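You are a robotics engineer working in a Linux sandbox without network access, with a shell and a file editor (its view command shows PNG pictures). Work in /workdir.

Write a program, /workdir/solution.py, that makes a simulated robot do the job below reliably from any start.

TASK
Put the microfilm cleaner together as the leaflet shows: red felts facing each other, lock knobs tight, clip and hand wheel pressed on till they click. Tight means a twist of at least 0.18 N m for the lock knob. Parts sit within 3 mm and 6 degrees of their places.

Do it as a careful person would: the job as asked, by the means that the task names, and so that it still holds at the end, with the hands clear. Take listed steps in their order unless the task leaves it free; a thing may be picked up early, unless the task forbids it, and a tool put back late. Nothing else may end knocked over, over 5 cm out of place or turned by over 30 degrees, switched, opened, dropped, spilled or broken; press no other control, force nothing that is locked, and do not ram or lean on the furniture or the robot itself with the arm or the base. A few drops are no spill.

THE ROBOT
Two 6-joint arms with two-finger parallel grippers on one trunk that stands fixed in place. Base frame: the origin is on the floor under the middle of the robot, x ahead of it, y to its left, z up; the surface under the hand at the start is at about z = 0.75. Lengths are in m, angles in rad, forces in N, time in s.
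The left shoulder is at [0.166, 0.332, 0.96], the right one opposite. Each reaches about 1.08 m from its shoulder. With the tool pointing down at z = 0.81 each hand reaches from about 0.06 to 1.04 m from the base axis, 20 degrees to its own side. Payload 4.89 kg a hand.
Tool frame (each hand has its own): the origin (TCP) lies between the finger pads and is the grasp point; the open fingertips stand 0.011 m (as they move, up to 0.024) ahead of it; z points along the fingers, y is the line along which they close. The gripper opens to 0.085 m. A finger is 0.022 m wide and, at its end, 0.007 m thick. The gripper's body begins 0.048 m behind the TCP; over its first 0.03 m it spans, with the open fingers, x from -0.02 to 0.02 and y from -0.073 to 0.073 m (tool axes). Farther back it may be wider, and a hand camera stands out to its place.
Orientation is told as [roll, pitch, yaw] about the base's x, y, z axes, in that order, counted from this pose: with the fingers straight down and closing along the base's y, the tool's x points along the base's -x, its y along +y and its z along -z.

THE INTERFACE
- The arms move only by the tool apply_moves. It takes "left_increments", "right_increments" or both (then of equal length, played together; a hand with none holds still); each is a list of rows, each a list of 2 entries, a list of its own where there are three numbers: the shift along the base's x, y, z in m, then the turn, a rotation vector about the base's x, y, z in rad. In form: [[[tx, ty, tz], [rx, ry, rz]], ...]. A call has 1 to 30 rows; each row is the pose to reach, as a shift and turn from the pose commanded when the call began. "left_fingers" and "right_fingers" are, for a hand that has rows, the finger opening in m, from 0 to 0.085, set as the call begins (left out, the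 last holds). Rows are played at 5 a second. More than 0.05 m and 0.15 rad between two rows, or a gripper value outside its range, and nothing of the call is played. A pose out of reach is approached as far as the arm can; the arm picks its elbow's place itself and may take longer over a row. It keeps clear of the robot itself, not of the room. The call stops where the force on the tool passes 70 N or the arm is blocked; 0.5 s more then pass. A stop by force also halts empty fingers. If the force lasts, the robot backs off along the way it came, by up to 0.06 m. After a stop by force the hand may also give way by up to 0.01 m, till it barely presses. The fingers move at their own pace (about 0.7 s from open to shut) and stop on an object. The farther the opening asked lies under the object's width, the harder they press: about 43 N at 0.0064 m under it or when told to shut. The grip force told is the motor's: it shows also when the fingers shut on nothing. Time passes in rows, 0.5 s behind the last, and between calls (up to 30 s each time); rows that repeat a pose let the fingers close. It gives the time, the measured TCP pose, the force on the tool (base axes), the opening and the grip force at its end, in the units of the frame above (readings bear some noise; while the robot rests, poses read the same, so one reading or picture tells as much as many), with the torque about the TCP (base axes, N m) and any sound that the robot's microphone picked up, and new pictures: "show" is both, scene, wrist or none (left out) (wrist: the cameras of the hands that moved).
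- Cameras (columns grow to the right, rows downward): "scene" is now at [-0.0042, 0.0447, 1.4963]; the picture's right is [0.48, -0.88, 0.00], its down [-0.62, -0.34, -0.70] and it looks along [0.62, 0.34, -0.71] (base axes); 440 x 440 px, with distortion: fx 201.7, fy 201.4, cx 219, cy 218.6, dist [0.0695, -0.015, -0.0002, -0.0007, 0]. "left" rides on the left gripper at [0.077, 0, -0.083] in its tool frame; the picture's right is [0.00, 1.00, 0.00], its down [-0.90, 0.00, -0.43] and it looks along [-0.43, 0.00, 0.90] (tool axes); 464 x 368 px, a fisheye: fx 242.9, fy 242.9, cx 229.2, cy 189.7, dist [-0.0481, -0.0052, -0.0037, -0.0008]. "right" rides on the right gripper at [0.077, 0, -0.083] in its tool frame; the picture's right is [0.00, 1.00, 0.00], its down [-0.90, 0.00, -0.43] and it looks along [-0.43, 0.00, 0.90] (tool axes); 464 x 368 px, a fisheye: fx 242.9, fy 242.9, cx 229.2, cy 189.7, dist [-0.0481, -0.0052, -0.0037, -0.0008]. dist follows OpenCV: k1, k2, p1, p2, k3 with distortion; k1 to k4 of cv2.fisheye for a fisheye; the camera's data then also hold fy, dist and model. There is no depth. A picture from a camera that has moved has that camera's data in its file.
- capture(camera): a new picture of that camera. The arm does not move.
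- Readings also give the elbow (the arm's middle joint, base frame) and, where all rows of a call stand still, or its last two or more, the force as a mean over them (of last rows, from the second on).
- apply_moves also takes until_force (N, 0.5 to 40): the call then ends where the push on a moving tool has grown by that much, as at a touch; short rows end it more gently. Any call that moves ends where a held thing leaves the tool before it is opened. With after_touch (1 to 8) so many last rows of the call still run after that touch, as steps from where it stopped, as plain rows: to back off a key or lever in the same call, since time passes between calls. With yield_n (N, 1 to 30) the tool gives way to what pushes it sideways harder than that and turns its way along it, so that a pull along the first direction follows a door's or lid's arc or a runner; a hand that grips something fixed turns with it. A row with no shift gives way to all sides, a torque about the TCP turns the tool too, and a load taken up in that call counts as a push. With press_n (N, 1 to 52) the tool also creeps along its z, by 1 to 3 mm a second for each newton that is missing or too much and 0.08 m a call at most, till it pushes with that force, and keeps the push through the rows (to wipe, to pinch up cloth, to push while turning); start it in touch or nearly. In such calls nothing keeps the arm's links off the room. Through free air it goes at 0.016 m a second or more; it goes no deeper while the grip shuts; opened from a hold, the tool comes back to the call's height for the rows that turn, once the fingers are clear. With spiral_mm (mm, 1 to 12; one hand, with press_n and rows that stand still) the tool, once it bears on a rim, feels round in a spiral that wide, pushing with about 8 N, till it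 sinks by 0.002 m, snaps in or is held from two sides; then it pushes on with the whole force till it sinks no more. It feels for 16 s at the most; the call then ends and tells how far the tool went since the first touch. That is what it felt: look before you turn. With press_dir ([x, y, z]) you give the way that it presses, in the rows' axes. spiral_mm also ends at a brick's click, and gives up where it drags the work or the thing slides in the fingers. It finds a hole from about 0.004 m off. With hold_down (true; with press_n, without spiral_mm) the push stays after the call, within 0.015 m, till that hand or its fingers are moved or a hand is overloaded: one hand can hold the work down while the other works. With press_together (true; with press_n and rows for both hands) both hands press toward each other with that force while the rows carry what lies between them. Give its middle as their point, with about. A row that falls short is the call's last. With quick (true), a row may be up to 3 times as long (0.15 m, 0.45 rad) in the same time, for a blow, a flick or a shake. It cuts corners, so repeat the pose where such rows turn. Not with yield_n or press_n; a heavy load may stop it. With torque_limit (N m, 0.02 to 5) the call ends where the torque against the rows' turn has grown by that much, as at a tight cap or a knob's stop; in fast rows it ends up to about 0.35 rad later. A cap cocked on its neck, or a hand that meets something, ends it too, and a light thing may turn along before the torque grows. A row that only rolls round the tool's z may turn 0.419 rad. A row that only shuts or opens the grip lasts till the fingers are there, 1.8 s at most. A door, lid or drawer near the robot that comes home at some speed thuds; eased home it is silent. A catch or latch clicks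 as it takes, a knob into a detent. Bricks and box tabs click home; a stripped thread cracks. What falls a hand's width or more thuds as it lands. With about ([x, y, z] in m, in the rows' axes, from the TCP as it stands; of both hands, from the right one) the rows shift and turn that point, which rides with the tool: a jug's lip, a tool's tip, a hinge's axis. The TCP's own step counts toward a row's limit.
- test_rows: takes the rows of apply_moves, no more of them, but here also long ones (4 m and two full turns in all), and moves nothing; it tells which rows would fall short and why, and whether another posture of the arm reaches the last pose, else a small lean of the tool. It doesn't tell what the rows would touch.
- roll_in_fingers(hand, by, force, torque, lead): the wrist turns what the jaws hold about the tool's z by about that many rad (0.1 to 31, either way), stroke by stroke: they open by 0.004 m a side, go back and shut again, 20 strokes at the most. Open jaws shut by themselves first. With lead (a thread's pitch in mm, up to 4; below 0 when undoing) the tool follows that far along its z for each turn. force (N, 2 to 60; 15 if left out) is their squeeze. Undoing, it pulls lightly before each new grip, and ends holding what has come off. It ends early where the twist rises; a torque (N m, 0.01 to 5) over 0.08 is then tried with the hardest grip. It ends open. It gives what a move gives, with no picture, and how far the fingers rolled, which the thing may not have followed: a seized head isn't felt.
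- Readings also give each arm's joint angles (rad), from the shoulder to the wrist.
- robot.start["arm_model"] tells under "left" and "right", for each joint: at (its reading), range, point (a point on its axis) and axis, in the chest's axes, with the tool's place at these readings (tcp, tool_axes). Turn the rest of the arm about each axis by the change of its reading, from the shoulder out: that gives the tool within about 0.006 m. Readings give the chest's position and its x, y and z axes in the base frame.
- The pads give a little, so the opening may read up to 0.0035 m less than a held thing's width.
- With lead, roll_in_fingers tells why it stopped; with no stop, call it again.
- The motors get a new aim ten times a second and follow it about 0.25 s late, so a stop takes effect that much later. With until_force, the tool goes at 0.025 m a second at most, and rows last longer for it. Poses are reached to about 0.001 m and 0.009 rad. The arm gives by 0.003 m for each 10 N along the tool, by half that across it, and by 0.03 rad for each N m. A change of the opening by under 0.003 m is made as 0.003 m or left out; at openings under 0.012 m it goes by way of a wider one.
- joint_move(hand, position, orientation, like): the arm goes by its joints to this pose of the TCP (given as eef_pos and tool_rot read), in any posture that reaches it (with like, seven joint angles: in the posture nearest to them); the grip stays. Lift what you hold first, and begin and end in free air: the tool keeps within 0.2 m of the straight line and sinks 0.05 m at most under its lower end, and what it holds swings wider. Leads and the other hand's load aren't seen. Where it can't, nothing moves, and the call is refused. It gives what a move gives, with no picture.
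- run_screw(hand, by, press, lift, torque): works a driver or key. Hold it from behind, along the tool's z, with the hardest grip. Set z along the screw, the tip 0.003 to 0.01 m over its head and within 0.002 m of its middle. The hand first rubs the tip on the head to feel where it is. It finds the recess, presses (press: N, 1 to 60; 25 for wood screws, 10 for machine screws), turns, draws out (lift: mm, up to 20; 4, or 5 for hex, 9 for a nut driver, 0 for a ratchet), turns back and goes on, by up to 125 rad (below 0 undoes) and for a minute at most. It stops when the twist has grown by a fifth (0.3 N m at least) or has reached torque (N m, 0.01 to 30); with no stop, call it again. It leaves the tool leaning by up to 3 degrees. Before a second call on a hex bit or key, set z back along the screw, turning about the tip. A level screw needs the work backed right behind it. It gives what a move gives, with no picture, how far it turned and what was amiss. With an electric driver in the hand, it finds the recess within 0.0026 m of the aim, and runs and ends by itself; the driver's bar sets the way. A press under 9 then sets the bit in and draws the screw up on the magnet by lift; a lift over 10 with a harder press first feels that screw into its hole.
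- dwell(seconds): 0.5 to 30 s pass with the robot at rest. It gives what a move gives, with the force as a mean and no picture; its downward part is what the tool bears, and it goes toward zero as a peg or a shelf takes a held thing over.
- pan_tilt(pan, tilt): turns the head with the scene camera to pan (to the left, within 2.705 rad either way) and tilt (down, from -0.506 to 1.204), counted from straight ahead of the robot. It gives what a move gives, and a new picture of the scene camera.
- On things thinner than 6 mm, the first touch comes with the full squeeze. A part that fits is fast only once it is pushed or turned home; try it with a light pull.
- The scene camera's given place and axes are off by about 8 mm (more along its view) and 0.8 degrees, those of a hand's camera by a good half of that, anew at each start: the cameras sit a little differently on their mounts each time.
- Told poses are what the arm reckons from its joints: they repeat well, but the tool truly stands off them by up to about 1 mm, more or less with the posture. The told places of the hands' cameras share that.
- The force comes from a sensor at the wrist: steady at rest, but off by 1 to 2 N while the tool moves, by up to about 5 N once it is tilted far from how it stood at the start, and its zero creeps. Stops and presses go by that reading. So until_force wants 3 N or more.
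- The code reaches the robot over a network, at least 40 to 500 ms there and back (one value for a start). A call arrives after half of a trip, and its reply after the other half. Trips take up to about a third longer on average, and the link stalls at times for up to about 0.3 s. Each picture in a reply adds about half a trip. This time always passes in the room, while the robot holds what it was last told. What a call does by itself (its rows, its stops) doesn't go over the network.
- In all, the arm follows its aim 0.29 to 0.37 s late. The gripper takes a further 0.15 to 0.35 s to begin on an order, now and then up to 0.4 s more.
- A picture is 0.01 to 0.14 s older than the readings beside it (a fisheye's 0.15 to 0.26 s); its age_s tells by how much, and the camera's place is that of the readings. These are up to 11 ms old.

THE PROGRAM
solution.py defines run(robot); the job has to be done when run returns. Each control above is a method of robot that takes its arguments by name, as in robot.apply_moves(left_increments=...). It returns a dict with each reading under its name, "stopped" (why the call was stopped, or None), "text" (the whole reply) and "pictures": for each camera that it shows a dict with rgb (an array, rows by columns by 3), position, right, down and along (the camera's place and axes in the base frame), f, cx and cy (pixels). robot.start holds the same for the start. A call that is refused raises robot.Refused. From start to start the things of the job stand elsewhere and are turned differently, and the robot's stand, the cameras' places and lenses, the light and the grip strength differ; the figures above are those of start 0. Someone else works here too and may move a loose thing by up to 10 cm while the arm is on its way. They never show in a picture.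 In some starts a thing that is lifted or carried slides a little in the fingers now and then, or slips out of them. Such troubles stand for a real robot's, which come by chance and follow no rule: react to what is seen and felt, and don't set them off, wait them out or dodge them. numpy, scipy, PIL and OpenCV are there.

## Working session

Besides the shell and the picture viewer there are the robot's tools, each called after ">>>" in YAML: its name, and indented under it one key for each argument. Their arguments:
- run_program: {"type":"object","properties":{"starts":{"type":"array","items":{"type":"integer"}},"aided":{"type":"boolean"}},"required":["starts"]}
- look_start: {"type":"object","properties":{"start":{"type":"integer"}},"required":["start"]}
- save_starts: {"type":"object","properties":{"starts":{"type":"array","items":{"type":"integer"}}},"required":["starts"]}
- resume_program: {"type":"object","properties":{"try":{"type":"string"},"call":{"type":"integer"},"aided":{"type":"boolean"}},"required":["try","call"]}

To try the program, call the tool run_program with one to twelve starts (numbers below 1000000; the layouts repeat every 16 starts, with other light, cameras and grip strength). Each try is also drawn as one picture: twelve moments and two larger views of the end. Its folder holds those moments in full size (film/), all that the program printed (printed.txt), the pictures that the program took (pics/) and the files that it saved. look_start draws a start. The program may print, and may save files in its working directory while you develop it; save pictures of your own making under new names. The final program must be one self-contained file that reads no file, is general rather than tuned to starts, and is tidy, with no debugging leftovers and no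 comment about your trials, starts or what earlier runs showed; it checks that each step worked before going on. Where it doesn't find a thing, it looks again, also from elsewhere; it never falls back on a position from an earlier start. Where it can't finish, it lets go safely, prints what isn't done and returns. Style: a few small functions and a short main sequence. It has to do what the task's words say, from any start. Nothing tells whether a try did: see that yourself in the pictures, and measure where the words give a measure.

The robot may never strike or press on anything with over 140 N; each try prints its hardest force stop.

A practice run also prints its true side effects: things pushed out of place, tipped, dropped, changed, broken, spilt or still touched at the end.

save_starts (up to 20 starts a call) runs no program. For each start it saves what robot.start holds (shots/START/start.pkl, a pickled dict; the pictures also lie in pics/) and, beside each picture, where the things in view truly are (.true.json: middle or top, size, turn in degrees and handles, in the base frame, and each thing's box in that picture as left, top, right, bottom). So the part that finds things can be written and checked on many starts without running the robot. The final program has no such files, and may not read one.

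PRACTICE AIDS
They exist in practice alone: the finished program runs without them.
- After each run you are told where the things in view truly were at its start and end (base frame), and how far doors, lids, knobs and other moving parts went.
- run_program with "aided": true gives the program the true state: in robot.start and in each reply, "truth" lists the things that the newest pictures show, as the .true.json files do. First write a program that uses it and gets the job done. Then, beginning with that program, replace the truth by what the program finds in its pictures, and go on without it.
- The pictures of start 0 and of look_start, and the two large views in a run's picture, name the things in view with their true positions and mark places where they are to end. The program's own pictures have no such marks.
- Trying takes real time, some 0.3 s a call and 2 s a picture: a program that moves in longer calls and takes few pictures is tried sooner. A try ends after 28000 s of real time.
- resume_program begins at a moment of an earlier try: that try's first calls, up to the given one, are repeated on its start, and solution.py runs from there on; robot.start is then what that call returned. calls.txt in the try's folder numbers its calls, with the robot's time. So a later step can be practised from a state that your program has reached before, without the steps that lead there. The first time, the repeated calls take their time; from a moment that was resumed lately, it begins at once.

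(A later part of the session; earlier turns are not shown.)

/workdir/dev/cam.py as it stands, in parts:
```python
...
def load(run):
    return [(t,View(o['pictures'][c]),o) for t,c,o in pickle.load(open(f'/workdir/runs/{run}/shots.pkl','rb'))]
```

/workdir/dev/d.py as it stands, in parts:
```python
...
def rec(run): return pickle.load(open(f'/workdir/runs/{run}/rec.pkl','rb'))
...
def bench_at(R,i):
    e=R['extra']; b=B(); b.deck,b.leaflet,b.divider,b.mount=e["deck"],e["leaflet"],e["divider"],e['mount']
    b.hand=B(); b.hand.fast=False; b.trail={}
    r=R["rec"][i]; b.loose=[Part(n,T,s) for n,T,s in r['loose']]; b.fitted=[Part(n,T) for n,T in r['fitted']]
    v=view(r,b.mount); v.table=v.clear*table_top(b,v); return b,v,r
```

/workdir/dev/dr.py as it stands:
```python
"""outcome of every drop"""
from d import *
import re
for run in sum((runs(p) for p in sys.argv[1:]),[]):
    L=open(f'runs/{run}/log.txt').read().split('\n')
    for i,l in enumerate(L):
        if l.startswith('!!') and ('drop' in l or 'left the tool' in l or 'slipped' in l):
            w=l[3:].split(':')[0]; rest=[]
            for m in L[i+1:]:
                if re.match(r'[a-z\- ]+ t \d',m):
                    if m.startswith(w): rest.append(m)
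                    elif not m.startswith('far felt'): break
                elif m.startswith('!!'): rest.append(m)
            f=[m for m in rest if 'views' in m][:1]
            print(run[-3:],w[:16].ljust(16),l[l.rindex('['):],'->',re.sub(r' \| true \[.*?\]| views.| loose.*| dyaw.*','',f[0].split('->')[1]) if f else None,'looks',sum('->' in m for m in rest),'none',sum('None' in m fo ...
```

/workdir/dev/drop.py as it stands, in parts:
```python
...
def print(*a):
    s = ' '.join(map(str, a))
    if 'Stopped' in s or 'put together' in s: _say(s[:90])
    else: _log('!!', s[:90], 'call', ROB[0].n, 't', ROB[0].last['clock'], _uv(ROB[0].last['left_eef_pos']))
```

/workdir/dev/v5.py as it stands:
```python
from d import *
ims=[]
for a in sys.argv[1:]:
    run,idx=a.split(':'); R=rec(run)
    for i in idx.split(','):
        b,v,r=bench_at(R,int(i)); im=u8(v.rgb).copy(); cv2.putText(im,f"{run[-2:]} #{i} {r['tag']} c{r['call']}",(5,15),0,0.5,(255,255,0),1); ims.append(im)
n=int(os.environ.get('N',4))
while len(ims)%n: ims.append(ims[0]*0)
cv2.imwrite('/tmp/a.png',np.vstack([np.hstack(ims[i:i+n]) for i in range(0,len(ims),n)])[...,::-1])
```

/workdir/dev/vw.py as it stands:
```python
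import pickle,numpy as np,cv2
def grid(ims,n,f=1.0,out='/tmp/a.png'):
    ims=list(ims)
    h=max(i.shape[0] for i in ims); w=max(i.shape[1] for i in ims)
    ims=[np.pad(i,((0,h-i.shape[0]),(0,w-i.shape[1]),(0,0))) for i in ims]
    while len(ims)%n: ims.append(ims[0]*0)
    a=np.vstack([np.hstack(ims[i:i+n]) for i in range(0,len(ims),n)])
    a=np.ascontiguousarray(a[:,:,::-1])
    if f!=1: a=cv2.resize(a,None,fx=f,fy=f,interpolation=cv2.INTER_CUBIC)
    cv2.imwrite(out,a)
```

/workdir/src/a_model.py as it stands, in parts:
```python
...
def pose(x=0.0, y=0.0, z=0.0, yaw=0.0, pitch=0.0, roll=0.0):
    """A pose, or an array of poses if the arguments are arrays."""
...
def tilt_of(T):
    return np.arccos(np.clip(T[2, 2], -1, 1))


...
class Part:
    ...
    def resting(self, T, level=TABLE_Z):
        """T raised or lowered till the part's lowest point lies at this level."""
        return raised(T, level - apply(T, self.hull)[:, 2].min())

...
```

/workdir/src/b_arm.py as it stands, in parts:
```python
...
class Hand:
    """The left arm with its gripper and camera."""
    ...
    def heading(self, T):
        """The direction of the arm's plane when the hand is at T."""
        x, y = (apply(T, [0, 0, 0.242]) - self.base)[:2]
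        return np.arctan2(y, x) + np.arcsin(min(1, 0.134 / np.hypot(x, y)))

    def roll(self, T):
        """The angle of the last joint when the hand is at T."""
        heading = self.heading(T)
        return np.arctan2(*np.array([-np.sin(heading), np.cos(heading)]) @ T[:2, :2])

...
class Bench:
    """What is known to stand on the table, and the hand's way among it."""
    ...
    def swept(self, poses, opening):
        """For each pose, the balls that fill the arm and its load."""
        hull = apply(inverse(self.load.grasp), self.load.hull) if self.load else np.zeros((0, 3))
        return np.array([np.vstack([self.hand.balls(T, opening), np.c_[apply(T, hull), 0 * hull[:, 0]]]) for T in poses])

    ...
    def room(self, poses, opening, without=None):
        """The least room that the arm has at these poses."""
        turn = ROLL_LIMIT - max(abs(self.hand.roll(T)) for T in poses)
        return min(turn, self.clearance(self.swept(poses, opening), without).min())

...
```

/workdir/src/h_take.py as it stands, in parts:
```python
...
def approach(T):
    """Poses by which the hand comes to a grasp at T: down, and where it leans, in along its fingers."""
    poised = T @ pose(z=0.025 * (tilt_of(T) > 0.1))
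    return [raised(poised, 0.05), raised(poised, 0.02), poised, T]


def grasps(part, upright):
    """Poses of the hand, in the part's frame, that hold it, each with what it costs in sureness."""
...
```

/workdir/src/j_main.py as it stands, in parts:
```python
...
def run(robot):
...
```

```bash
cd /workdir && python3 dev/dr.py 023 | cut -c1-190; for s in 139 141 145; do echo == $s; grep -n -A8 "DROP\|left the tool" runs/023_start$s/log.txt | tail -22 | cut -c1-150; done
```

```text
136 film roll        [ -56. -107.   92.] ->  [-104. -214.   -2.]3 tilt 90/90 looks 3 none 0 {' the part slipped out of the finge'}
136 film roll        [-191. -330.   38.] ->  [-193. -331.  -13.]3 tilt 0/0 looks 1 none 0 
136 feed lock knob   [ 30. 210.  53.] ->  [ 57. 265. -19.]3 looks 3 none 0 
136 far felt         [-161. -122.   65.] ->  [-265. -110.  -19.]3 tilt 90/91 looks 2 none 0 
136 guide roller     [125. 352.  58.] ->  [113. 383. -17.]3 tilt 90/88 looks 2 none 0 
137 feed platter     [-43. 176.  69.] ->  [-71. 212. -10.]3 tilt 0/0 looks 1 none 0 
137 film roll        [32. 85. 92.] ->  [-18.  12.  23.]3 tilt 167/13 looks 1 none 0 
137 empty core       [ 24. -65.  96.] ->  [ 10. -24.  21.]3 tilt 9/9 looks 1 none 0 
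137 feed lock knob   [33. 85. 86.] ->  [  67. -230.  -21.]3 tilt 0/0 looks 2 none 1 
137 take-up lock kno [-87. 339.  45.] ->  [-79. 307. -21.]3 tilt 0/0 looks 1 none 0 {' drop call 376 t 856.5 [-42.   5. ', ' the part has shifted in the finge'}
137 far felt         [-42.   5.  78.] ->  [ 121. -345.  -10.]3 tilt 0/0 looks 4 none 1 {' the part has shifted in the finge'}
137 near felt        [-225. -219.   62.] ->  [-298. -210.  -10.]3 tilt 0/0 looks 1 none 0 
137 pad clip         [-55.   6.  92.] ->  [-26.  53.   9.]3 tilt 0/0 looks 2 none 0 
137 dust roller      [-15. 231.  58.] ->  [ -7. 264. -10.]3 tilt 0/0 looks 1 none 0 
138 take-up platter  [  44. -204.   62.] ->  [  52. -243.  -10.]3 tilt 0/0 looks 1 none 0 
138 film roll        [21. 22. 70.] ->  [  4. -29.  21.]3 tilt 7/7 looks 1 none 0 
138 feed lock knob   [150. 290.  53.] ->  [158. 304. -21.]3 tilt 0/0 looks 1 none 0 
138 near felt        [ -13. -282.   70.] ->  [  15. -391.  -19.]3 tilt 90/88 looks 2 none 0 
138 pad clip         [-54.   4.  92.] ->  [-54.   6.  49.]3 tilt 0/0 looks 1 none 0 
138 dust roller      [-68. 127.  95.] ->  [-127.  212.  -13.]3 tilt 90/90 looks 2 none 0 
138 guide roller     [ -1. 165.  60.] ->  [  2. 188. -16.]3 tilt 90/86 looks 9 none 7 
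139 film roll        [ 25.  65. 100.] ->  [13. 24. 21.]3 tilt 7/7 looks 1 none 0 
139 feed lock knob   [ 42. 176.  52.] ->  [105. 171. -20.]3 tilt 180/0 looks 11 none 0 {' the feed lock knob could not be f'}
140 feed lock knob   [ 29. 106.  88.] ->  [ 21. 143.  13.]3 tilt 16/15 looks 1 none 0 
140 far felt         [ -74. -223.   66.] ->  [ -19. -253.  -15.]3 tilt 90/90 looks 2 none 0 
140 near felt        [ -22. -207.   66.] ->  [   1. -296.  -14.]3 tilt 90/88 looks 2 none 0 
140 dust roller      [-72. 121.  95.] ->  [-122.  147.  -10.]3 tilt 0/0 looks 1 none 0 
140 guide roller     [136. 301.  60.] ->  [173. 301. -10.]3 tilt 0/0 looks 1 none 0 
140 hand wheel       [  37. -249.   47.] ->  [  47. -272.  -10.]3 tilt 0/0 looks 2 none 0 {' the arm was stopped in row 11 (le'}
140 hand wheel       [  -6. -195.   51.] ->  [   2. -221.  -10.]3 tilt 0/0 looks 1 none 0 
141 feed platter     [ 37. 107.  94.] ->  [ 44. 147.  20.]3 tilt 0/0 looks 1 none 0 
141 take-up platter  [  40. -124.  102.] ->  [  46. -193.    8.]3 tilt 23/23 looks 1 none 0 
141 film roll        [-36. -45. 103.] ->  [-59. -70.  18.]3 tilt 0/0 looks 1 none 0 
141 empty core       [-31. -44. 100.] ->  [-8.  2. 22.]3 tilt 11/11 looks 1 none 0 
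141 feed lock knob   [33. 86. 89.] ->  [ 39. 100.  53.]3 tilt 14/14 looks 1 none 0 
141 far felt         [-62.   5.  87.] ->  [-158.   50.  -20.]3 tilt 90/89 looks 4 none 0 
141 pad clip         [-70.  65.  95.] ->  [-115.  116.  -24.]3 tilt 0/0 looks 11 none 0 {' the part cannot be reached call 5', ' the part cannot be reached call 4', ' the pad clip could not 
142 feed platter     [33. 84. 94.] ->  [33. 85. 23.]3 tilt 0/0 looks 1 none 0 
142 film roll        [  94. -441.   54.] ->  [ 123. -502.  -12.]3 tilt 0/0 looks 2 none 0 
142 empty core       [-9. 38. 87.] ->  [-28.  74.  21.]3 tilt 10/10 looks 3 none 0 {' the fingers met something on thei'}
142 take-up lock kno [ 33. -85.  85.] ->  [ -44. -184.   -6.]3 tilt 89/36 looks 7 none 2 {' the part is no longer where it wa', ' drop call 433 t 943.0 [ -42. -239'}
142 far felt         [ -42. -239.   66.] ->  [ -20. -269.  -15.]3 tilt 90/89 looks 2 none 0 
142 near felt        [  21. -145.   84.] ->  [  43. -180.  -10.]3 tilt 0/0 looks 2 none 0 
142 guide roller     [-88.  53. 108.] ->  [-121.   88.  -10.]3 tilt 0/0 looks 1 none 0 
143 feed platter     [ 73. 200.  73.] ->  [ 89. 249. -10.]3 tilt 0/0 looks 2 none 0 {' the part has shifted in the finge'}
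143 take-up platter  [ -25. -121.   86.] ->  [  -5. -198.    6.]3 tilt 21/21 looks 1 none 0 
143 film roll        [  28. -280.   60.] ->  [ -41. -275.   -2.]3 tilt 90/90 looks 2 none 0 
143 empty core       [ 35. -82. 119.] ->  [ 2. 19. 25.]3 tilt 90/90 looks 2 none 0 
143 feed lock knob   [-66.  97.  80.] ->  [-87.  99.   9.]3 tilt 0/0 looks 1 none 0 
143 far felt         [ -39. -239.   66.] ->  [ -35. -318.  -10.]3 tilt 90/0 looks 3 none 0 {' the part is no longer where it wa'}
143 near felt        [ -65. -397.   54.] ->  [ -60. -429.  -10.]3 tilt 180/0 looks 1 none 0 
143 dust roller      [-78. 144.  74.] ->  [-110.  190.  -11.]3 tilt 0/0 looks 1 none 0 
143 guide roller     [ 63. 320.  60.] ->  [ 78. 367. -10.]3 tilt 0/0 looks 1 none 0 
144 feed platter     [-48. 437.  64.] ->  [-23. 427. -10.]3 tilt 0/0 looks 1 none 0 
144 film roll        [ -64. -151.   71.] ->  [ -97. -183.   -2.]3 tilt 90/90 looks 2 none 0 
144 feed lock knob   [121. 339.  49.] ->  [186. 332. -18.]3 looks 3 none 0 
144 take-up lock kno [ -62. -149.   64.] ->  [ -86. -208.  -21.]3 tilt 180/178 looks 4 none 0 {' the fingers met something on thei', ' drop call 431 t 1048.9 [-42.   6.'}
144 far felt         [-42.   6.  79.] ->  [-11. -40.  14.]3 tilt 90/91 looks 4 none 0 {' the fingers met something on thei'}
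144 near felt        [ -42. -277.   54.] ->  [ -32. -301.  -10.]3 tilt 180/0 looks 1 none 0 
144 pad clip         [ 13. 141. 103.] ->  [ 35. 194.  -7.]3 tilt 21/20 looks 1 none 0 
144 dust roller      [-53. 111.  86.] ->  [-20. 196. -13.]3 tilt 90/90 looks 2 none 0 
144 guide roller     [-65. 322.  60.] ->  [-59. 283. -17.]3 tilt 90/87 looks 2 none 0 
144 hand wheel       [  78. -330.   47.] ->  [  87. -340.  -10.]3 tilt 0/0 looks 1 none 0 
145 take-up platter  [  28. -126.   97.] ->  [  24. -171.   25.]3 tilt 6/6 looks 1 none 0 
145 empty core       [ 34. 102.  95.] ->  [ 67. 261. -12.]3 tilt 180/0 looks 2 none 1 
145 take-up lock kno [  10. -228.   48.] ->  [  -7. -246.  -14.]3 tilt 89/90 looks 6 none 3 {' the part was not found call 276 t', ' drop call 358 t 797.6 [-51.  -9. '}
145 far felt         [-51.  -9. 114.] ->  [ 107. -273.  -10.]3 tilt 0/0 looks 2 none 1 
146 film roll        [47. -1. 55.] ->  [ 74. -69.  23.]3 tilt 1/0 looks 1 none 0 
146 empty core       [ 31. -85.  93.] ->  [ 11. -21.  21.]3 tilt 9/8 looks 1 none 0 
146 feed lock knob   [-36. 132.  80.] ->  [-61. 149.   9.]3 tilt 0/0 looks 1 none 0 
146 take-up lock kno [ 31. -91.  93.] ->  [  -5. -236.  -19.]3 tilt 180/0 looks 8 none 1 
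146 near felt        [ -77. -125.   74.] ->  [ -60. -252.  -20.]3 tilt 90/88 looks 2 none 0 
146 dust roller      [ 75. 328.  56.] ->  [ 93. 307. -14.]3 tilt 90/90 looks 2 none 0 
146 hand wheel       [ -55. -127.   59.] ->  [ -36. -185.   -0.]3 tilt 48/46 looks 3 none 0 {' the part does not seem to sit in '}
147 feed platter     [33. 85. 94.] ->  [ 47. 139.  20.]3 tilt 3/0 looks 1 none 0 
147 take-up platter  [  37. -104.   94.] ->  [  45. -145.   20.]3 tilt 3/0 looks 1 none 0 
147 empty core       [ 32. -85.  92.] ->  [ 33. -85.  23.]3 tilt 0/0 looks 1 none 0 
147 feed lock knob   [33. 85. 85.] ->  [48. 43. 15.]3 tilt 0/0 looks 1 none 0 
147 take-up lock kno [195. 298.  50.] ->  [210. 292. -19.]3 looks 3 none 0 
147 near felt        [-67.   5.  99.] ->  [-28. -78.  20.]3 tilt 0/0 looks 2 none 1 
147 pad clip         [  3. 147.  79.] ->  [  0. 198.  -9.]3 tilt 22/21 looks 1 none 0 
147 dust roller      [-37. 172.  63.] ->  [-87. 269. -13.]3 tilt 90/90 looks 2 none 0 
147 guide roller     [-77.  55. 108.] ->  [-140.  110.   -9.]3 tilt 0/0 looks 1 none 0 
147 hand wheel       [ -44. -295.   53.] ->  [ -39. -343.  -10.]3 tilt 0/0 looks 1 none 0 
== 139
17:   DROP film roll [ 26.  65. 100.]
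18-!! film roll: drop call 82 t 150.6 [ 25.  65. 100.]
19-    in place film roll 3 None #32
20-film roll t 167.4 call 91 #32 spot [ 26.  65. -12.] -> [13. 24. 21.] views 3 | true [-0.3 -0.4  0.8] tilt 7/7 loose 10
21-    measure 0.93  | true [-0.3  0.7  0.5] tilt 7/7
22-    measure 0.93  | true [-0.2  0.7  0.5] tilt 7/7
23-    load [0.96, 0.96, 0.22, 0.2] #35   | true [-1.   0.5  0.3] tilt 0/0
24-    lower True [ 0.1  0.4 -0.1] call 103
25-    in place film roll 1 (True, (0.71), 0.97, ' | true [ 0.1  0.4 -0.1] tilt 0/0') #36
--
35:   DROP feed lock knob [ 42. 175.  53.]
36-!! feed lock knob: drop call 136 t 254.5 [ 42. 176.  52.]
37-    in place feed lock knob 3 None #47
38-feed lock knob t 275.5 call 145 #47 spot [ 42. 177. -20.] -> [105. 171. -20.] views 3 | true [-0.5 -1.4 -1.2] tilt 180/0 loose 8
39-    ferry lock knob ((0.0), (0.0), ([-160.,  300.,  -11.]))
40-    measure 0.58  | true [-0.5 -0.5  0.4] tilt 180/178
41-    measure 0.57  | true [-0.6 -0.5  0.3] tilt 180/178
42-    in place feed lock knob 3 None #52
43-feed lock knob t 324.2 call 162 #52 spot [-160.  300.  -21.] -> [-160.  300.  -19.] views 3 | true [-1.1 -1.1 -1.3] tilt 180/0 loose 8
== 141
60-    lower True [ 0.2  0.  -0.8] call 229
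61-    twist True [-0.02, -0.07, 0.43] -0.05
--
74:   DROP far felt [-62.   5.  87.]
75-!! far felt: drop call 329 t 704.5 [-62.   5.  87.]
76-    in place far felt 3 None #84
77-far felt t 722.1 call 338 #84 spot [-64.   5. -10.] -> [-158.   50.  -20.] views 3 | true [ 0.3  1.  -0.4] tilt 90/89 dyaw 0.6 loose 6
78-    ferry felt pad block ((0.01), (0.01), ([-220., -150.,  -20.]))
79-    measure 0.87  | true [ 0.8  0.5 -0.3] tilt 90/90 dyaw -0.2
80-    measure 0.86  | true [ 0.7  0.5 -0.4] tilt 90/91 dyaw -0.0
81-    in place far felt 3 None #89
82-far felt t 764.9 call 355 #89 spot [-240. -146.  -20.] -> [-240. -146.  -19.] views 3 | true [-0.   0.3 -0.7] tilt 90/92 dyaw -0.8 loose 6
--
111:   DROP pad clip [-70.  65.  95.]
112-!! pad clip: drop call 456 t 982.5 [-70.  65.  95.]
113-    in place pad clip 3 None #122
114-pad clip t 1000.5 call 465 #122 spot [-70.  65. -24.] -> [-115.  116.  -24.] views 3 | true [ 0.7 -0.5  0.1] tilt 0/0 dyaw 0.2 loose 4
115-    ferry pad clip None
116-!! pad clip: the part cannot be reached call 465 t 1000.5 [-87.  95. 102.]
117-    in place pad clip 3 None #125
118-pad clip t 1020.6 call 472 #125 spot [-115.  116.  -24.] -> [-115.  116.  -24.] views 3 | true [ 0.3 -0.3  0.3] tilt 0/0 dyaw 0.3 loose 4
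119-    ferry pad clip None
== 145
36-    measure 0.98  | true [ 0.3 -0.4 -0.7] tilt 180/0
37-    load [0.76, 0.76, 0.76, 0.47] #48   | true [-0.2  0.1  0.1] tilt 180/0
--
50:   DROP take-up lock knob [  10. -228.   48.]
51-!! take-up lock knob: drop call 205 t 425.0 [  10. -228.   48.]
52-    in place take-up lock knob 3 None #60
53-take-up lock knob t 448.9 call 214 #60 spot [  10. -227.  -21.] -> [  -7. -246.  -14.] views 3 | true [ 0.4 -0.2 -1.3] tilt 89/90 loose 7
54-    ferry lock knob ((0.52), (0.52), ([ -70., -420.,  -14.]))
55-    measure 0.7  | true [ 0.8 -0.7 -0.2] tilt 89/90
56-    measure 0.72  | true [ 0.8 -0.8 -0.5] tilt 89/89
57-    in place take-up lock knob 3 None #65
58-take-up lock knob t 497.8 call 232 #65 spot [ -77. -414.  -14.] -> [ -77. -415.  -14.] views 3 | true [ 0.2 -0.5 -1.6] tilt 89/88 loose 7
--
82:   DROP far felt [-50.  -9. 114.]
83-!! far felt: drop call 358 t 797.6 [-51.  -9. 114.]
84-    in place far felt 3 None #104
85-far felt t 814.7 call 367 #104 spot [-53.  -8. -10.] -> None loose 5
86-    in place far felt 3 None #107
87-far felt t 833.1 call 373 #107 spot [ 109. -272.  -11.] -> [ 107. -273.  -10.] views 3 | true [ 0.2  0.1 -0.8] tilt 0/0 dyaw 1.1 loose 5
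88-    measure 0.88  | true [ 0.5 -0.1 -0.6] tilt 0/0 dyaw 1.2
89-    measure 0.85  | true [ 0.4 -0.3 -0.7] tilt 0/0 dyaw 1.0
90-    load [0.91, 0.91, 0.34, 0.47] #110   | true [ 0.3 -0.3 -0.4] tilt 0/0 dyaw 0.1
```

```bash
cd /workdir && f(){ sed -n "$2" runs/023_start$1/log.txt | grep -v "measure 0\|in place .* None" | cut -c1-140; echo; }; f 139 38,110p; grep -n "take-up lock" runs/023_start146/log.txt | head -1; f 146 '/DROP take-up lock/,/far felt/p'; f 145 '/^near felt/,$p' | head -50
```

```text
feed lock knob t 275.5 call 145 #47 spot [ 42. 177. -20.] -> [105. 171. -20.] views 3 | true [-0.5 -1.4 -1.2] tilt 180/0 loose 8
    ferry lock knob ((0.0), (0.0), ([-160.,  300.,  -11.]))
feed lock knob t 324.2 call 162 #52 spot [-160.  300.  -21.] -> [-160.  300.  -19.] views 3 | true [-1.1 -1.1 -1.3] tilt 180/0 loose 8
    ferry lock knob ((0.52), (1.05), ([-220.,  270.,  -14.]))
feed lock knob t 370.6 call 180 #57 spot [-225.  262.  -14.] -> [-225.  263.  -14.] views 3 | true [-0.8 -1.  -0.8] tilt 89/89 loose 8
    ferry lock knob ((0.01), (0.01), ([-220.,  270.,  -14.]))
calibrated [ -1.7   2.4   5.3  -7.3   3.8 -20. ] 0.4
feed lock knob t 442.1 call 215 #70 spot [-226.  262.  -14.] -> [-225.  263.  -14.] views 3 | true [-1.2 -1.  -0.7] tilt 89/89 loose 8
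    ferry lock knob ((0.01), (0.01), ([-220.,  270.,  -14.]))
feed lock knob t 484.3 call 232 #75 spot [-225.  262.  -14.] -> [-226.  262.  -14.] views 3 | true [-1.2 -0.4 -0.7] tilt 89/89 loose 8
    ferry lock knob ((0.01), (0.01), ([-220.,  270.,  -14.]))
feed lock knob t 525.5 call 249 #80 spot [-225.  262.  -14.] -> [-225.  263.  -14.] views 3 | true [-0.2 -0.7 -1.1] tilt 89/89 loose 8
    ferry lock knob ((0.01), (0.01), ([-220.,  270.,  -14.]))
feed lock knob t 567.4 call 266 #85 spot [-225.  262.  -14.] -> [-225.  262.  -14.] views 3 | true [-0.6 -0.5 -0.9] tilt 89/89 loose 8
    ferry lock knob ((0.01), (0.01), ([-220.,  270.,  -14.]))
feed lock knob t 608.6 call 283 #90 spot [-225.  262.  -14.] -> [-225.  263.  -14.] views 3 | true [-0.2 -0.7 -1.1] tilt 89/89 loose 8
    ferry lock knob ((0.01), (0.01), ([-220.,  270.,  -14.]))
calibrated [ -1.7   1.9   5.6  -8.2   3.9 -20.5] 0.38
feed lock knob t 679.5 call 318 #103 spot [-225.  262.  -13.] -> [-225.  263.  -13.] views 3 | true [-0.5 -0.4 -1. ] tilt 89/89 loose 8
    ferry lock knob ((0.01), (0.01), ([-220.,  270.,  -13.]))
feed lock knob t 722.0 call 335 #108 spot [-225.  262.  -13.] -> [-226.  263.  -13.] views 3 | true [-0.7 -0.3 -0.9] tilt 89/89 loose 8
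    ferry lock knob ((0.01), (0.01), ([-220.,  270.,  -13.]))
feed lock knob t 763.9 call 352 #113 spot [-225.  262.  -13.] -> [-225.  262.  -13.] views 3 | true [-1.2 -0.4 -0.6] tilt 89/90 loose 8
    ferry lock knob ((0.01), (0.01), ([-220.,  270.,  -13.]))
!! Stopped: the feed lock knob could not be fitted. Not done: feed lock knob, take-up lock kn call 363 t 792.1 [-224.  263.   50.]
END clock 798.5 cpu 117.6

55:take-up lock knob t 429.9 call 220 #61 spot [ -22. -222.  -21.] -> [ -23. -221.  -21.] views 1 | true [-0.4 -0.6 -0.1] tilt 0/0 loose 6
   DROP take-up lock knob [ 30. -91.  93.]
!! take-up lock knob: drop call 230 t 451.2 [ 31. -91.  93.]
take-up lock knob t 471.4 call 239 #66 spot [ 31. -91. -21.] -> None loose 6
take-up lock knob t 490.4 call 245 #69 spot [  -5. -238.  -20.] -> [  -5. -236.  -19.] views 3 | true [ 0.  -1.3 -1.7] tilt 180/0 loose 6
    ferry lock knob ((0.52), (1.05), ([-220., -210.,  -14.]))
take-up lock knob t 541.3 call 263 #74 spot [-229. -207.  -14.] -> [-228. -211.  -14.] views 3 | true [ 0.4 -0.9 -1.3] tilt 89/90 loose 6
    ferry lock knob ((0.01), (0.01), ([-220., -210.,  -14.]))
take-up lock knob t 581.3 call 280 #79 spot [-229. -208.  -14.] -> [-228. -207.  -14.] views 3 | true [ 0.4 -1.1 -1.3] tilt 89/90 loose 6
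    ferry lock knob ((0.01), (0.01), ([-220., -210.,  -14.]))
calibrated [ 2.9  0.8 -4.4  7.4  2.4  6.9] 0.42
take-up lock knob t 648.5 call 315 #92 spot [-228. -208.  -15.] -> [-228. -208.  -15.] views 3 | true [ 0.2 -1.3 -1.2] tilt 89/90 loose 6
    ferry lock knob ((0.01), (0.01), ([-220., -210.,  -15.]))
take-up lock knob t 688.1 call 332 #97 spot [-229. -208.  -15.] -> [-229. -208.  -15.] views 3 | true [-0.2 -0.9 -1. ] tilt 89/90 loose 6
    ferry lock knob ((0.0), (0.0), ([-220., -300.,  -15.]))
take-up lock knob t 729.3 call 349 #102 spot [-228. -296.  -15.] -> [-228. -296.  -15.] views 3 | true [-0.1 -0.9 -1.1] tilt 89/89 loose 6
    ferry lock knob ((0.51), (1.05), ([-220., -240.,  -31.]))
take-up lock knob t 775.2 call 367 #107 spot [-220. -240.  -22.] -> [-221. -239.  -21.] views 3 | true [ 0.5 -0.3 -1.1] tilt 0/0 loose 6
    load [0.76, 0.73, 0.24, 0.3] #110   | true [ 0.2  0.1 -1.6] tilt 0/0
    lower True [ 0.6 -0.3 -0.2] call 378
    twist False [0.05, 0.09, 0.06] -0.3
    twist True [0.11, 0.07, 0.42] -0.1
    in place take-up lock knob 1 (True, (0.86), 0.58, ' | true [-1.4 -0.7 -1.4] tilt 0/0') #111
far felt t 879.8 call 422 #112 spot [  50. -233.  -10.] -> [  49. -232.  -10.] views 1 | true [-1.  -1.1 -1.2] tilt 0/0 dyaw 0.9 loose 5

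near felt t 906.5 call 410 #121 spot [ 44.  -2. -10.] -> None loose 4
near felt t 930.0 call 416 #124 spot [-94. -50. -10.] -> None loose 4
near felt t 950.0 call 422 #127 spot [-94.  -8. -10.] -> None loose 4
near felt t 968.2 call 428 #130 spot [-88.  28. -10.] -> None loose 4
!! near felt: the part was not found call 428 t 968.2 [-100.   59.  102.]
    in place far felt 3 (True_, (0.64), 0.76, ' | true [ 0.1 -0.8 -0.5] tilt 0/0 dyaw -0.5') #133
far felt t 985.4 call 435 #133 spot [-44.   5.  20.] -> [-43.   6.  20.] views 3 | true [ 0.1 -0.8 -0.5] tilt 0/0 dyaw -0.5 loose 5
near felt t 1026.2 call 455 #143 spot [ 44.  -2. -10.] -> None loose 4
near felt t 1049.3 call 461 #146 spot [-94. -50. -10.] -> None loose 4
near felt t 1069.5 call 467 #149 spot [-94.  -8. -10.] -> None loose 4
near felt t 1087.2 call 473 #152 spot [-88.  34. -10.] -> None loose 4
!! near felt: the part was not found call 473 t 1087.2 [-100.   66.  101.]
    in place far felt 3 (True_, (0.65), 0.73, ' | true [ 0.  -0.8 -0.2] tilt 0/0 dyaw 0.3') #155
far felt t 1104.7 call 480 #155 spot [-43.   6.  20.] -> [-43.   6.  20.] views 3 | true [ 0.  -0.8 -0.2] tilt 0/0 dyaw 0.3 loose 5
near felt t 1144.5 call 500 #165 spot [ 44.  -2. -10.] -> None loose 4
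near felt t 1165.6 call 506 #168 spot [-94. -50. -10.] -> None loose 4
near felt t 1185.1 call 512 #171 spot [-94.  10. -10.] -> None loose 4
near felt t 1202.3 call 518 #174 spot [-88.  58. -10.] -> None loose 4
!! near felt: the part was not found call 518 t 1202.3 [-102.   89.  101.]
near felt t 1242.5 call 539 #184 spot [ 44.  -2. -10.] -> None loose 4
near felt t 1264.2 call 545 #187 spot [-94. -50. -10.] -> None loose 4
near felt t 1283.2 call 551 #190 spot [-94.  -8. -10.] -> None loose 4
near felt t 1300.7 call 557 #193 spot [-88.  34. -10.] -> None loose 4
!! near felt: the part was not found call 557 t 1300.7 [-101.   66.  101.]
calibrated [-0.3  5.  -0.4 -4.9 -0.8  8.8] 0.36
    in place far felt 3 (True_, (0.67), 0.74, ' | true [-0.1 -0.6  0. ] tilt 0/0 dyaw -0.0') #204
far felt t 1347.3 call 582 #204 spot [-43.   5.  20.] -> [-43.   5.  20.] views 3 | true [-0.1 -0.6  0. ] tilt 0/0 dyaw -0.0 loose 5
calibrated [-0.7  4.6 -0.6 -7.3  1.5  7.9] 0.36
near felt t 1416.3 call 620 #222 spot [ 44.  -2. -10.] -> None loose 4
near felt t 1439.3 call 626 #225 spot [-94. -50. -10.] -> None loose 4
near felt t 1459.2 call 632 #228 spot [-94.  -8. -10.] -> None loose 4
near felt t 1476.5 call 638 #231 spot [-94.  58. -10.] -> None loose 4
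!! near felt: the part was not found call 638 t 1476.5 [-108.   89.  102.]
near felt t 1517.1 call 659 #241 spot [ 44.  -2. -10.] -> None loose 4
near felt t 1538.8 call 665 #244 spot [-94. -44. -10.] -> None loose 4
near felt t 1557.9 call 671 #247 spot [-94.  -2. -10.] -> None loose 4
near felt t 1575.2 call 677 #250 spot [-94.  52. -10.] -> None loose 4
!! near felt: the part was not found call 677 t 1575.2 [-108.   84.  102.]
near felt t 1615.5 call 698 #260 spot [ 44.  -2. -10.] -> None loose 4
near felt t 1637.3 call 704 #263 spot [-94. -44. -10.] -> None loose 4
near felt t 1656.6 call 710 #266 spot [-94.  -2. -10.] -> None loose 4
near felt t 1674.8 call 716 #269 spot [-94.  34. -10.] -> None loose 4
!! near felt: the part was not found call 716 t 1674.8 [-106.   67.  102.]
    in place far felt 3 (True_, (0.65), 0.78, ' | true [ 0.1 -0.7  0.2] tilt 0/0 dyaw -0.1') #272
far felt t 1692.8 call 723 #272 spot [-43.   5.  20.] -> [-43.   5.  20.] views 3 | true [ 0.1 -0.7  0.2] tilt 0/0 dyaw -0.1 loose 5
near felt t 1734.5 call 743 #282 spot [ 44.  -2. -10.] -> None loose 4
near felt t 1756.1 call 749 #285 spot [-94. -44. -10.] -> None loose 4
near felt t 1775.7 call 755 #288 spot [-94.  -2. -10.] -> None loose 4
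!! near felt: the part was not found call 755 t 1775.7 [-104.   31.  102.]
    in place far felt 3 (True_, (0.62), 0.78, ' | true [-0.  -0.5 -0.1] tilt 0/0 dyaw -0.0') #291
```

```bash
cd /workdir && cat > dev/k5.py <<'E'
from d import *
import d
def bench(run,n):
    R=rec(run); b0,v,r=bench_at(R,n); s=int(run.split('start')[1])
    class Rb: pass
    rb=Rb(); rb.start=dict(pickle.load(open(f'shots/{s%16}/start.pkl','rb'))); b=Bench(Hand(rb))
    b.deck,b.leaflet,b.divider,b.loose,b.fitted=b0.deck,b0.leaflet,b0.divider,b0.loose,b0.fitted; b.hand.aim=v.hand
    return b,R
if __name__=='__main__':
    b,R=bench('023_start139',76); p=min([p for p in b.loose if p.name=='lock knob'],key=lambda p:p.T[0,3]); print(p.T, b.hand.heading(p.T), b.deck[2,3])
    for G,c in grasps(p,False):
        T=p.T@G
        if tilt_of(G)<1.1:
            B=b.swept(approach(T),0.05); print(round(tilt_of(T),2),round(tilt_of(G),2),round(c,4),'roll',round(b.hand.roll(T),2),'room',round(b.room([T],.032,p)*1e3,1),round(b.room(approach(T),.05,p)*1e3,1),'span',np.linalg.norm(B[-1,0,:3]-b.hand.base).round(3),
              'place',round(max(b.room([p.resting(b.deck@pose(-.2,.3,0,y))@G],.032,p) for y in np.arange(0,6.3,.5))*1e3,1))
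E
python3 dev/k5.py; python3 dev/v5.py 023_start145:102,103,104,119,120,121,116,117
```

```text
[[ 0.01 -0.83 -0.56  0.39]
 [ 0.01  0.56 -0.83  0.67]
 [ 1.   -0.    0.01  0.77]
 [ 0.    0.    0.    1.  ]] 0.9706639399848848 0.7794308083378888
0.51 1.05 0.0079 roll 0.01 room -32.8 -46.0 span 0.167 place -2.9
0.51 1.05 0.0138 roll 0.01 room -34.2 -47.2 span 0.166 place 2.1
0.51 1.05 0.0203 roll 0.01 room -35.6 -48.3 span 0.164 place 7.1
0.51 1.05 0.0046 roll 0.01 room -27.7 -41.0 span 0.172 place -23.3
0.51 1.05 0.0069 roll 0.01 room -29.2 -42.1 span 0.171 place -18.3
0.51 1.05 0.0132 roll 0.01 room -30.6 -43.3 span 0.169 place -13.3
0.51 1.05 0.0208 roll 0.01 room -32.0 -44.4 span 0.168 place -8.3
0.77 0.79 0.01 roll 0.01 room -48.6 -88.2 span 0.151 place -2.7
0.77 0.79 0.016 roll 0.01 room -51.0 -90.1 span 0.149 place 4.4
0.77 0.79 0.0049 roll 0.01 room -44.2 -83.2 span 0.156 place -23.1
0.77 0.79 0.0082 roll 0.01 room -46.7 -85.1 span 0.153 place -16.0
0.77 0.79 0.014 roll 0.01 room -49.1 -87.0 span 0.151 place -9.0
0.77 0.79 0.0208 roll 0.01 room -51.5 -88.8 span 0.149 place -1.9
1.04 0.52 0.0122 roll 0.01 room -87.0 -87.0 span 0.184 place 0.0
1.04 0.52 0.0178 roll 0.01 room -81.9 -81.9 span 0.182 place 8.7
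1.04 0.52 0.0051 roll 0.01 room -87.2 -87.2 span 0.187 place -20.4
1.04 0.52 0.0092 roll 0.01 room -82.1 -82.1 span 0.185 place -11.7
1.04 0.52 0.015 roll 0.01 room -77.0 -78.8 span 0.182 place -3.1
1.04 0.52 0.0206 roll 0.01 room -71.9 -81.2 span 0.18 place 5.6
0.71 1.05 0.0079 roll -0.21 room -76.2 -97.1 span 0.124 place -2.9
0.71 1.05 0.0138 roll -0.22 room -78.5 -98.9 span 0.122 place 2.1
0.71 1.05 0.0203 roll -0.22 room -80.7 -100.7 span 0.119 place 7.1
0.71 1.05 0.0046 roll -0.19 room -70.0 -90.7 span 0.13 place -23.3
0.71 1.05 0.0069 roll -0.2 room -72.2 -92.5 span 0.128 place -18.3
0.71 1.05 0.0132 roll -0.21 room -74.4 -94.3 span 0.126 place -13.3
0.71 1.05 0.0208 roll -0.22 room -76.6 -96.0 span 0.123 place -8.3
0.9 0.79 0.01 roll -0.04 room -82.3 -154.3 span 0.118 place -2.7
0.9 0.79 0.016 roll -0.05 room -85.8 -158.4 span 0.114 place 4.4
0.9 0.79 0.0049 roll -0.02 room -77.1 -146.3 span 0.123 place -23.1
0.9 0.79 0.0082 roll -0.03 room -80.5 -150.2 span 0.119 place -16.0
0.9 0.79 0.014 roll -0.04 room -84.0 -154.2 span 0.116 place -9.0
0.9 0.79 0.0208 roll -0.06 room -87.6 -158.1 span 0.112 place -1.9
0.9 0.79 0.01 roll 3.07 room -273.1 -329.1 span 0.216 place -2.7
0.9 0.79 0.016 roll 3.08 room -278.4 -335.1 span 0.215 place 4.4
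0.9 0.79 0.0049 roll 3.07 room -266.4 -320.8 span 0.22 place -23.1
0.9 0.79 0.0082 roll 3.07 room -271.5 -326.6 span 0.219 place -16.0
0.9 0.79 0.014 roll 3.08 room -276.8 -332.5 span 0.217 place -9.0
0.9 0.79 0.0208 roll 3.08 room -282.0 -338.5 span 0.216 place -1.9
0.71 1.05 0.0079 roll -3.02 room -222.5 -222.5 span 0.236 place -105.3
0.71 1.05 0.0138 roll -3.02 room -217.3 -217.3 span 0.235 place -100.3
0.71 1.05 0.0203 roll -3.01 room -212.1 -212.1 span 0.235 place -95.3
0.71 1.05 0.0046 roll -3.03 room -229.1 -229.1 span 0.24 place -125.7
0.71 1.05 0.0069 roll -3.02 room -224.0 -224.0 span 0.24 place -120.7
0.71 1.05 0.0132 roll -3.02 room -218.9 -218.9 span 0.239 place -115.7
0.71 1.05 0.0208 roll -3.01 room -213.8 -213.8 span 0.238 place -110.7
1.04 0.52 0.0122 roll -3.14 room -335.9 -335.9 span 0.184 place 0.0
1.04 0.52 0.0178 roll -3.14 room -335.8 -335.8 span 0.182 place 8.7
1.04 0.52 0.0051 roll -3.14 room -336.1 -336.1 span 0.187 place -20.4
1.04 0.52 0.0092 roll -3.14 room -336.0 -336.0 span 0.185 place -11.7
1.04 0.52 0.015 roll -3.14 room -336.0 -336.0 span 0.182 place -3.1
1.04 0.52 0.0206 roll -3.14 room -335.9 -335.9 span 0.18 place 5.6
0.77 0.79 0.01 roll -3.14 room -335.3 -335.3 span 0.151 place -2.7
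0.77 0.79 0.016 roll -3.14 room -335.2 -335.2 span 0.149 place 4.4
0.77 0.79 0.0049 roll -3.14 room -335.4 -335.4 span 0.156 place -23.1
0.77 0.79 0.0082 roll -3.14 room -335.4 -335.4 span 0.153 place -16.0
0.77 0.79 0.014 roll -3.14 room -335.3 -335.3 span 0.151 place -9.0
0.77 0.79 0.0208 roll -3.14 room -335.3 -335.3 span 0.149 place -1.9
0.51 1.05 0.0079 roll -3.14 room -335.5 -335.5 span 0.167 place -105.3
0.51 1.05 0.0138 roll -3.14 room -335.5 -335.5 span 0.166 place -100.3
0.51 1.05 0.0203 roll -3.14 room -335.5 -335.5 span 0.164 place -95.3
0.51 1.05 0.0046 roll -3.14 room -335.7 -335.7 span 0.172 place -125.7
0.51 1.05 0.0069 roll -3.14 room -335.6 -335.6 span 0.171 place -120.7
0.51 1.05 0.0132 roll -3.14 room -335.6 -335.6 span 0.169 place -115.7
0.51 1.05 0.0208 roll -3.14 room -335.6 -335.6 span 0.168 place -110.7
0.9 0.79 0.01 roll 3.1 room -303.0 -303.0 span 0.118 place -2.7
0.9 0.79 0.016 roll 3.09 room -291.6 -291.6 span 0.114 place 4.4
0.9 0.79 0.0049 roll 3.12 room -319.2 -319.2 span 0.123 place -23.1
0.9 0.79 0.0082 roll 3.11 room -308.6 -308.6 span 0.119 place -16.0
0.9 0.79 0.014 roll 3.1 room -297.6 -297.6 span 0.116 place -9.0
0.9 0.79 0.0208 roll 3.09 room -286.2 -286.2 span 0.112 place -1.9
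0.71 1.05 0.0079 roll 2.93 room -134.4 -134.4 span 0.124 place -105.3
0.71 1.05 0.0138 roll 2.93 room -125.9 -125.9 span 0.122 place -100.3
0.71 1.05 0.0203 roll 2.92 room -117.3 -117.3 span 0.119 place -95.3
0.71 1.05 0.0046 roll 2.95 room -146.7 -146.7 span 0.13 place -125.7
0.71 1.05 0.0069 roll 2.94 room -138.5 -138.5 span 0.128 place -120.7
0.71 1.05 0.0132 roll 2.93 room -130.2 -130.2 span 0.126 place -115.7
0.71 1.05 0.0208 roll 2.92 room -121.8 -121.8 span 0.123 place -110.7
0.71 1.05 0.0079 roll 0.12 room -21.7 -32.0 span 0.236 place -2.9
0.71 1.05 0.0138 roll 0.12 room -14.2 -24.5 span 0.235 place 2.1
0.71 1.05 0.0203 roll 0.13 room -6.6 -16.9 span 0.235 place 7.1
0.71 1.05 0.0046 roll 0.11 room -22.0 -32.3 span 0.24 place -23.3
0.71 1.05 0.0069 roll 0.12 room -14.4 -24.7 span 0.24 place -18.3
0.71 1.05 0.0132 roll 0.12 room -6.8 -17.2 span 0.239 place -13.3
0.71 1.05 0.0208 roll 0.13 room 0.7 -9.6 span 0.238 place -8.3
0.9 0.79 0.01 roll -0.07 room -24.2 -35.9 span 0.216 place -2.7
0.9 0.79 0.016 roll -0.06 room -18.0 -29.7 span 0.215 place 4.4
0.9 0.79 0.0049 roll -0.08 room -24.4 -36.1 span 0.22 place -23.1
0.9 0.79 0.0082 roll -0.07 room -18.2 -29.9 span 0.219 place -16.0
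0.9 0.79 0.014 roll -0.06 room -12.0 -23.7 span 0.217 place -9.0
0.9 0.79 0.0208 roll -0.06 room -5.8 -17.5 span 0.216 place -1.9
```

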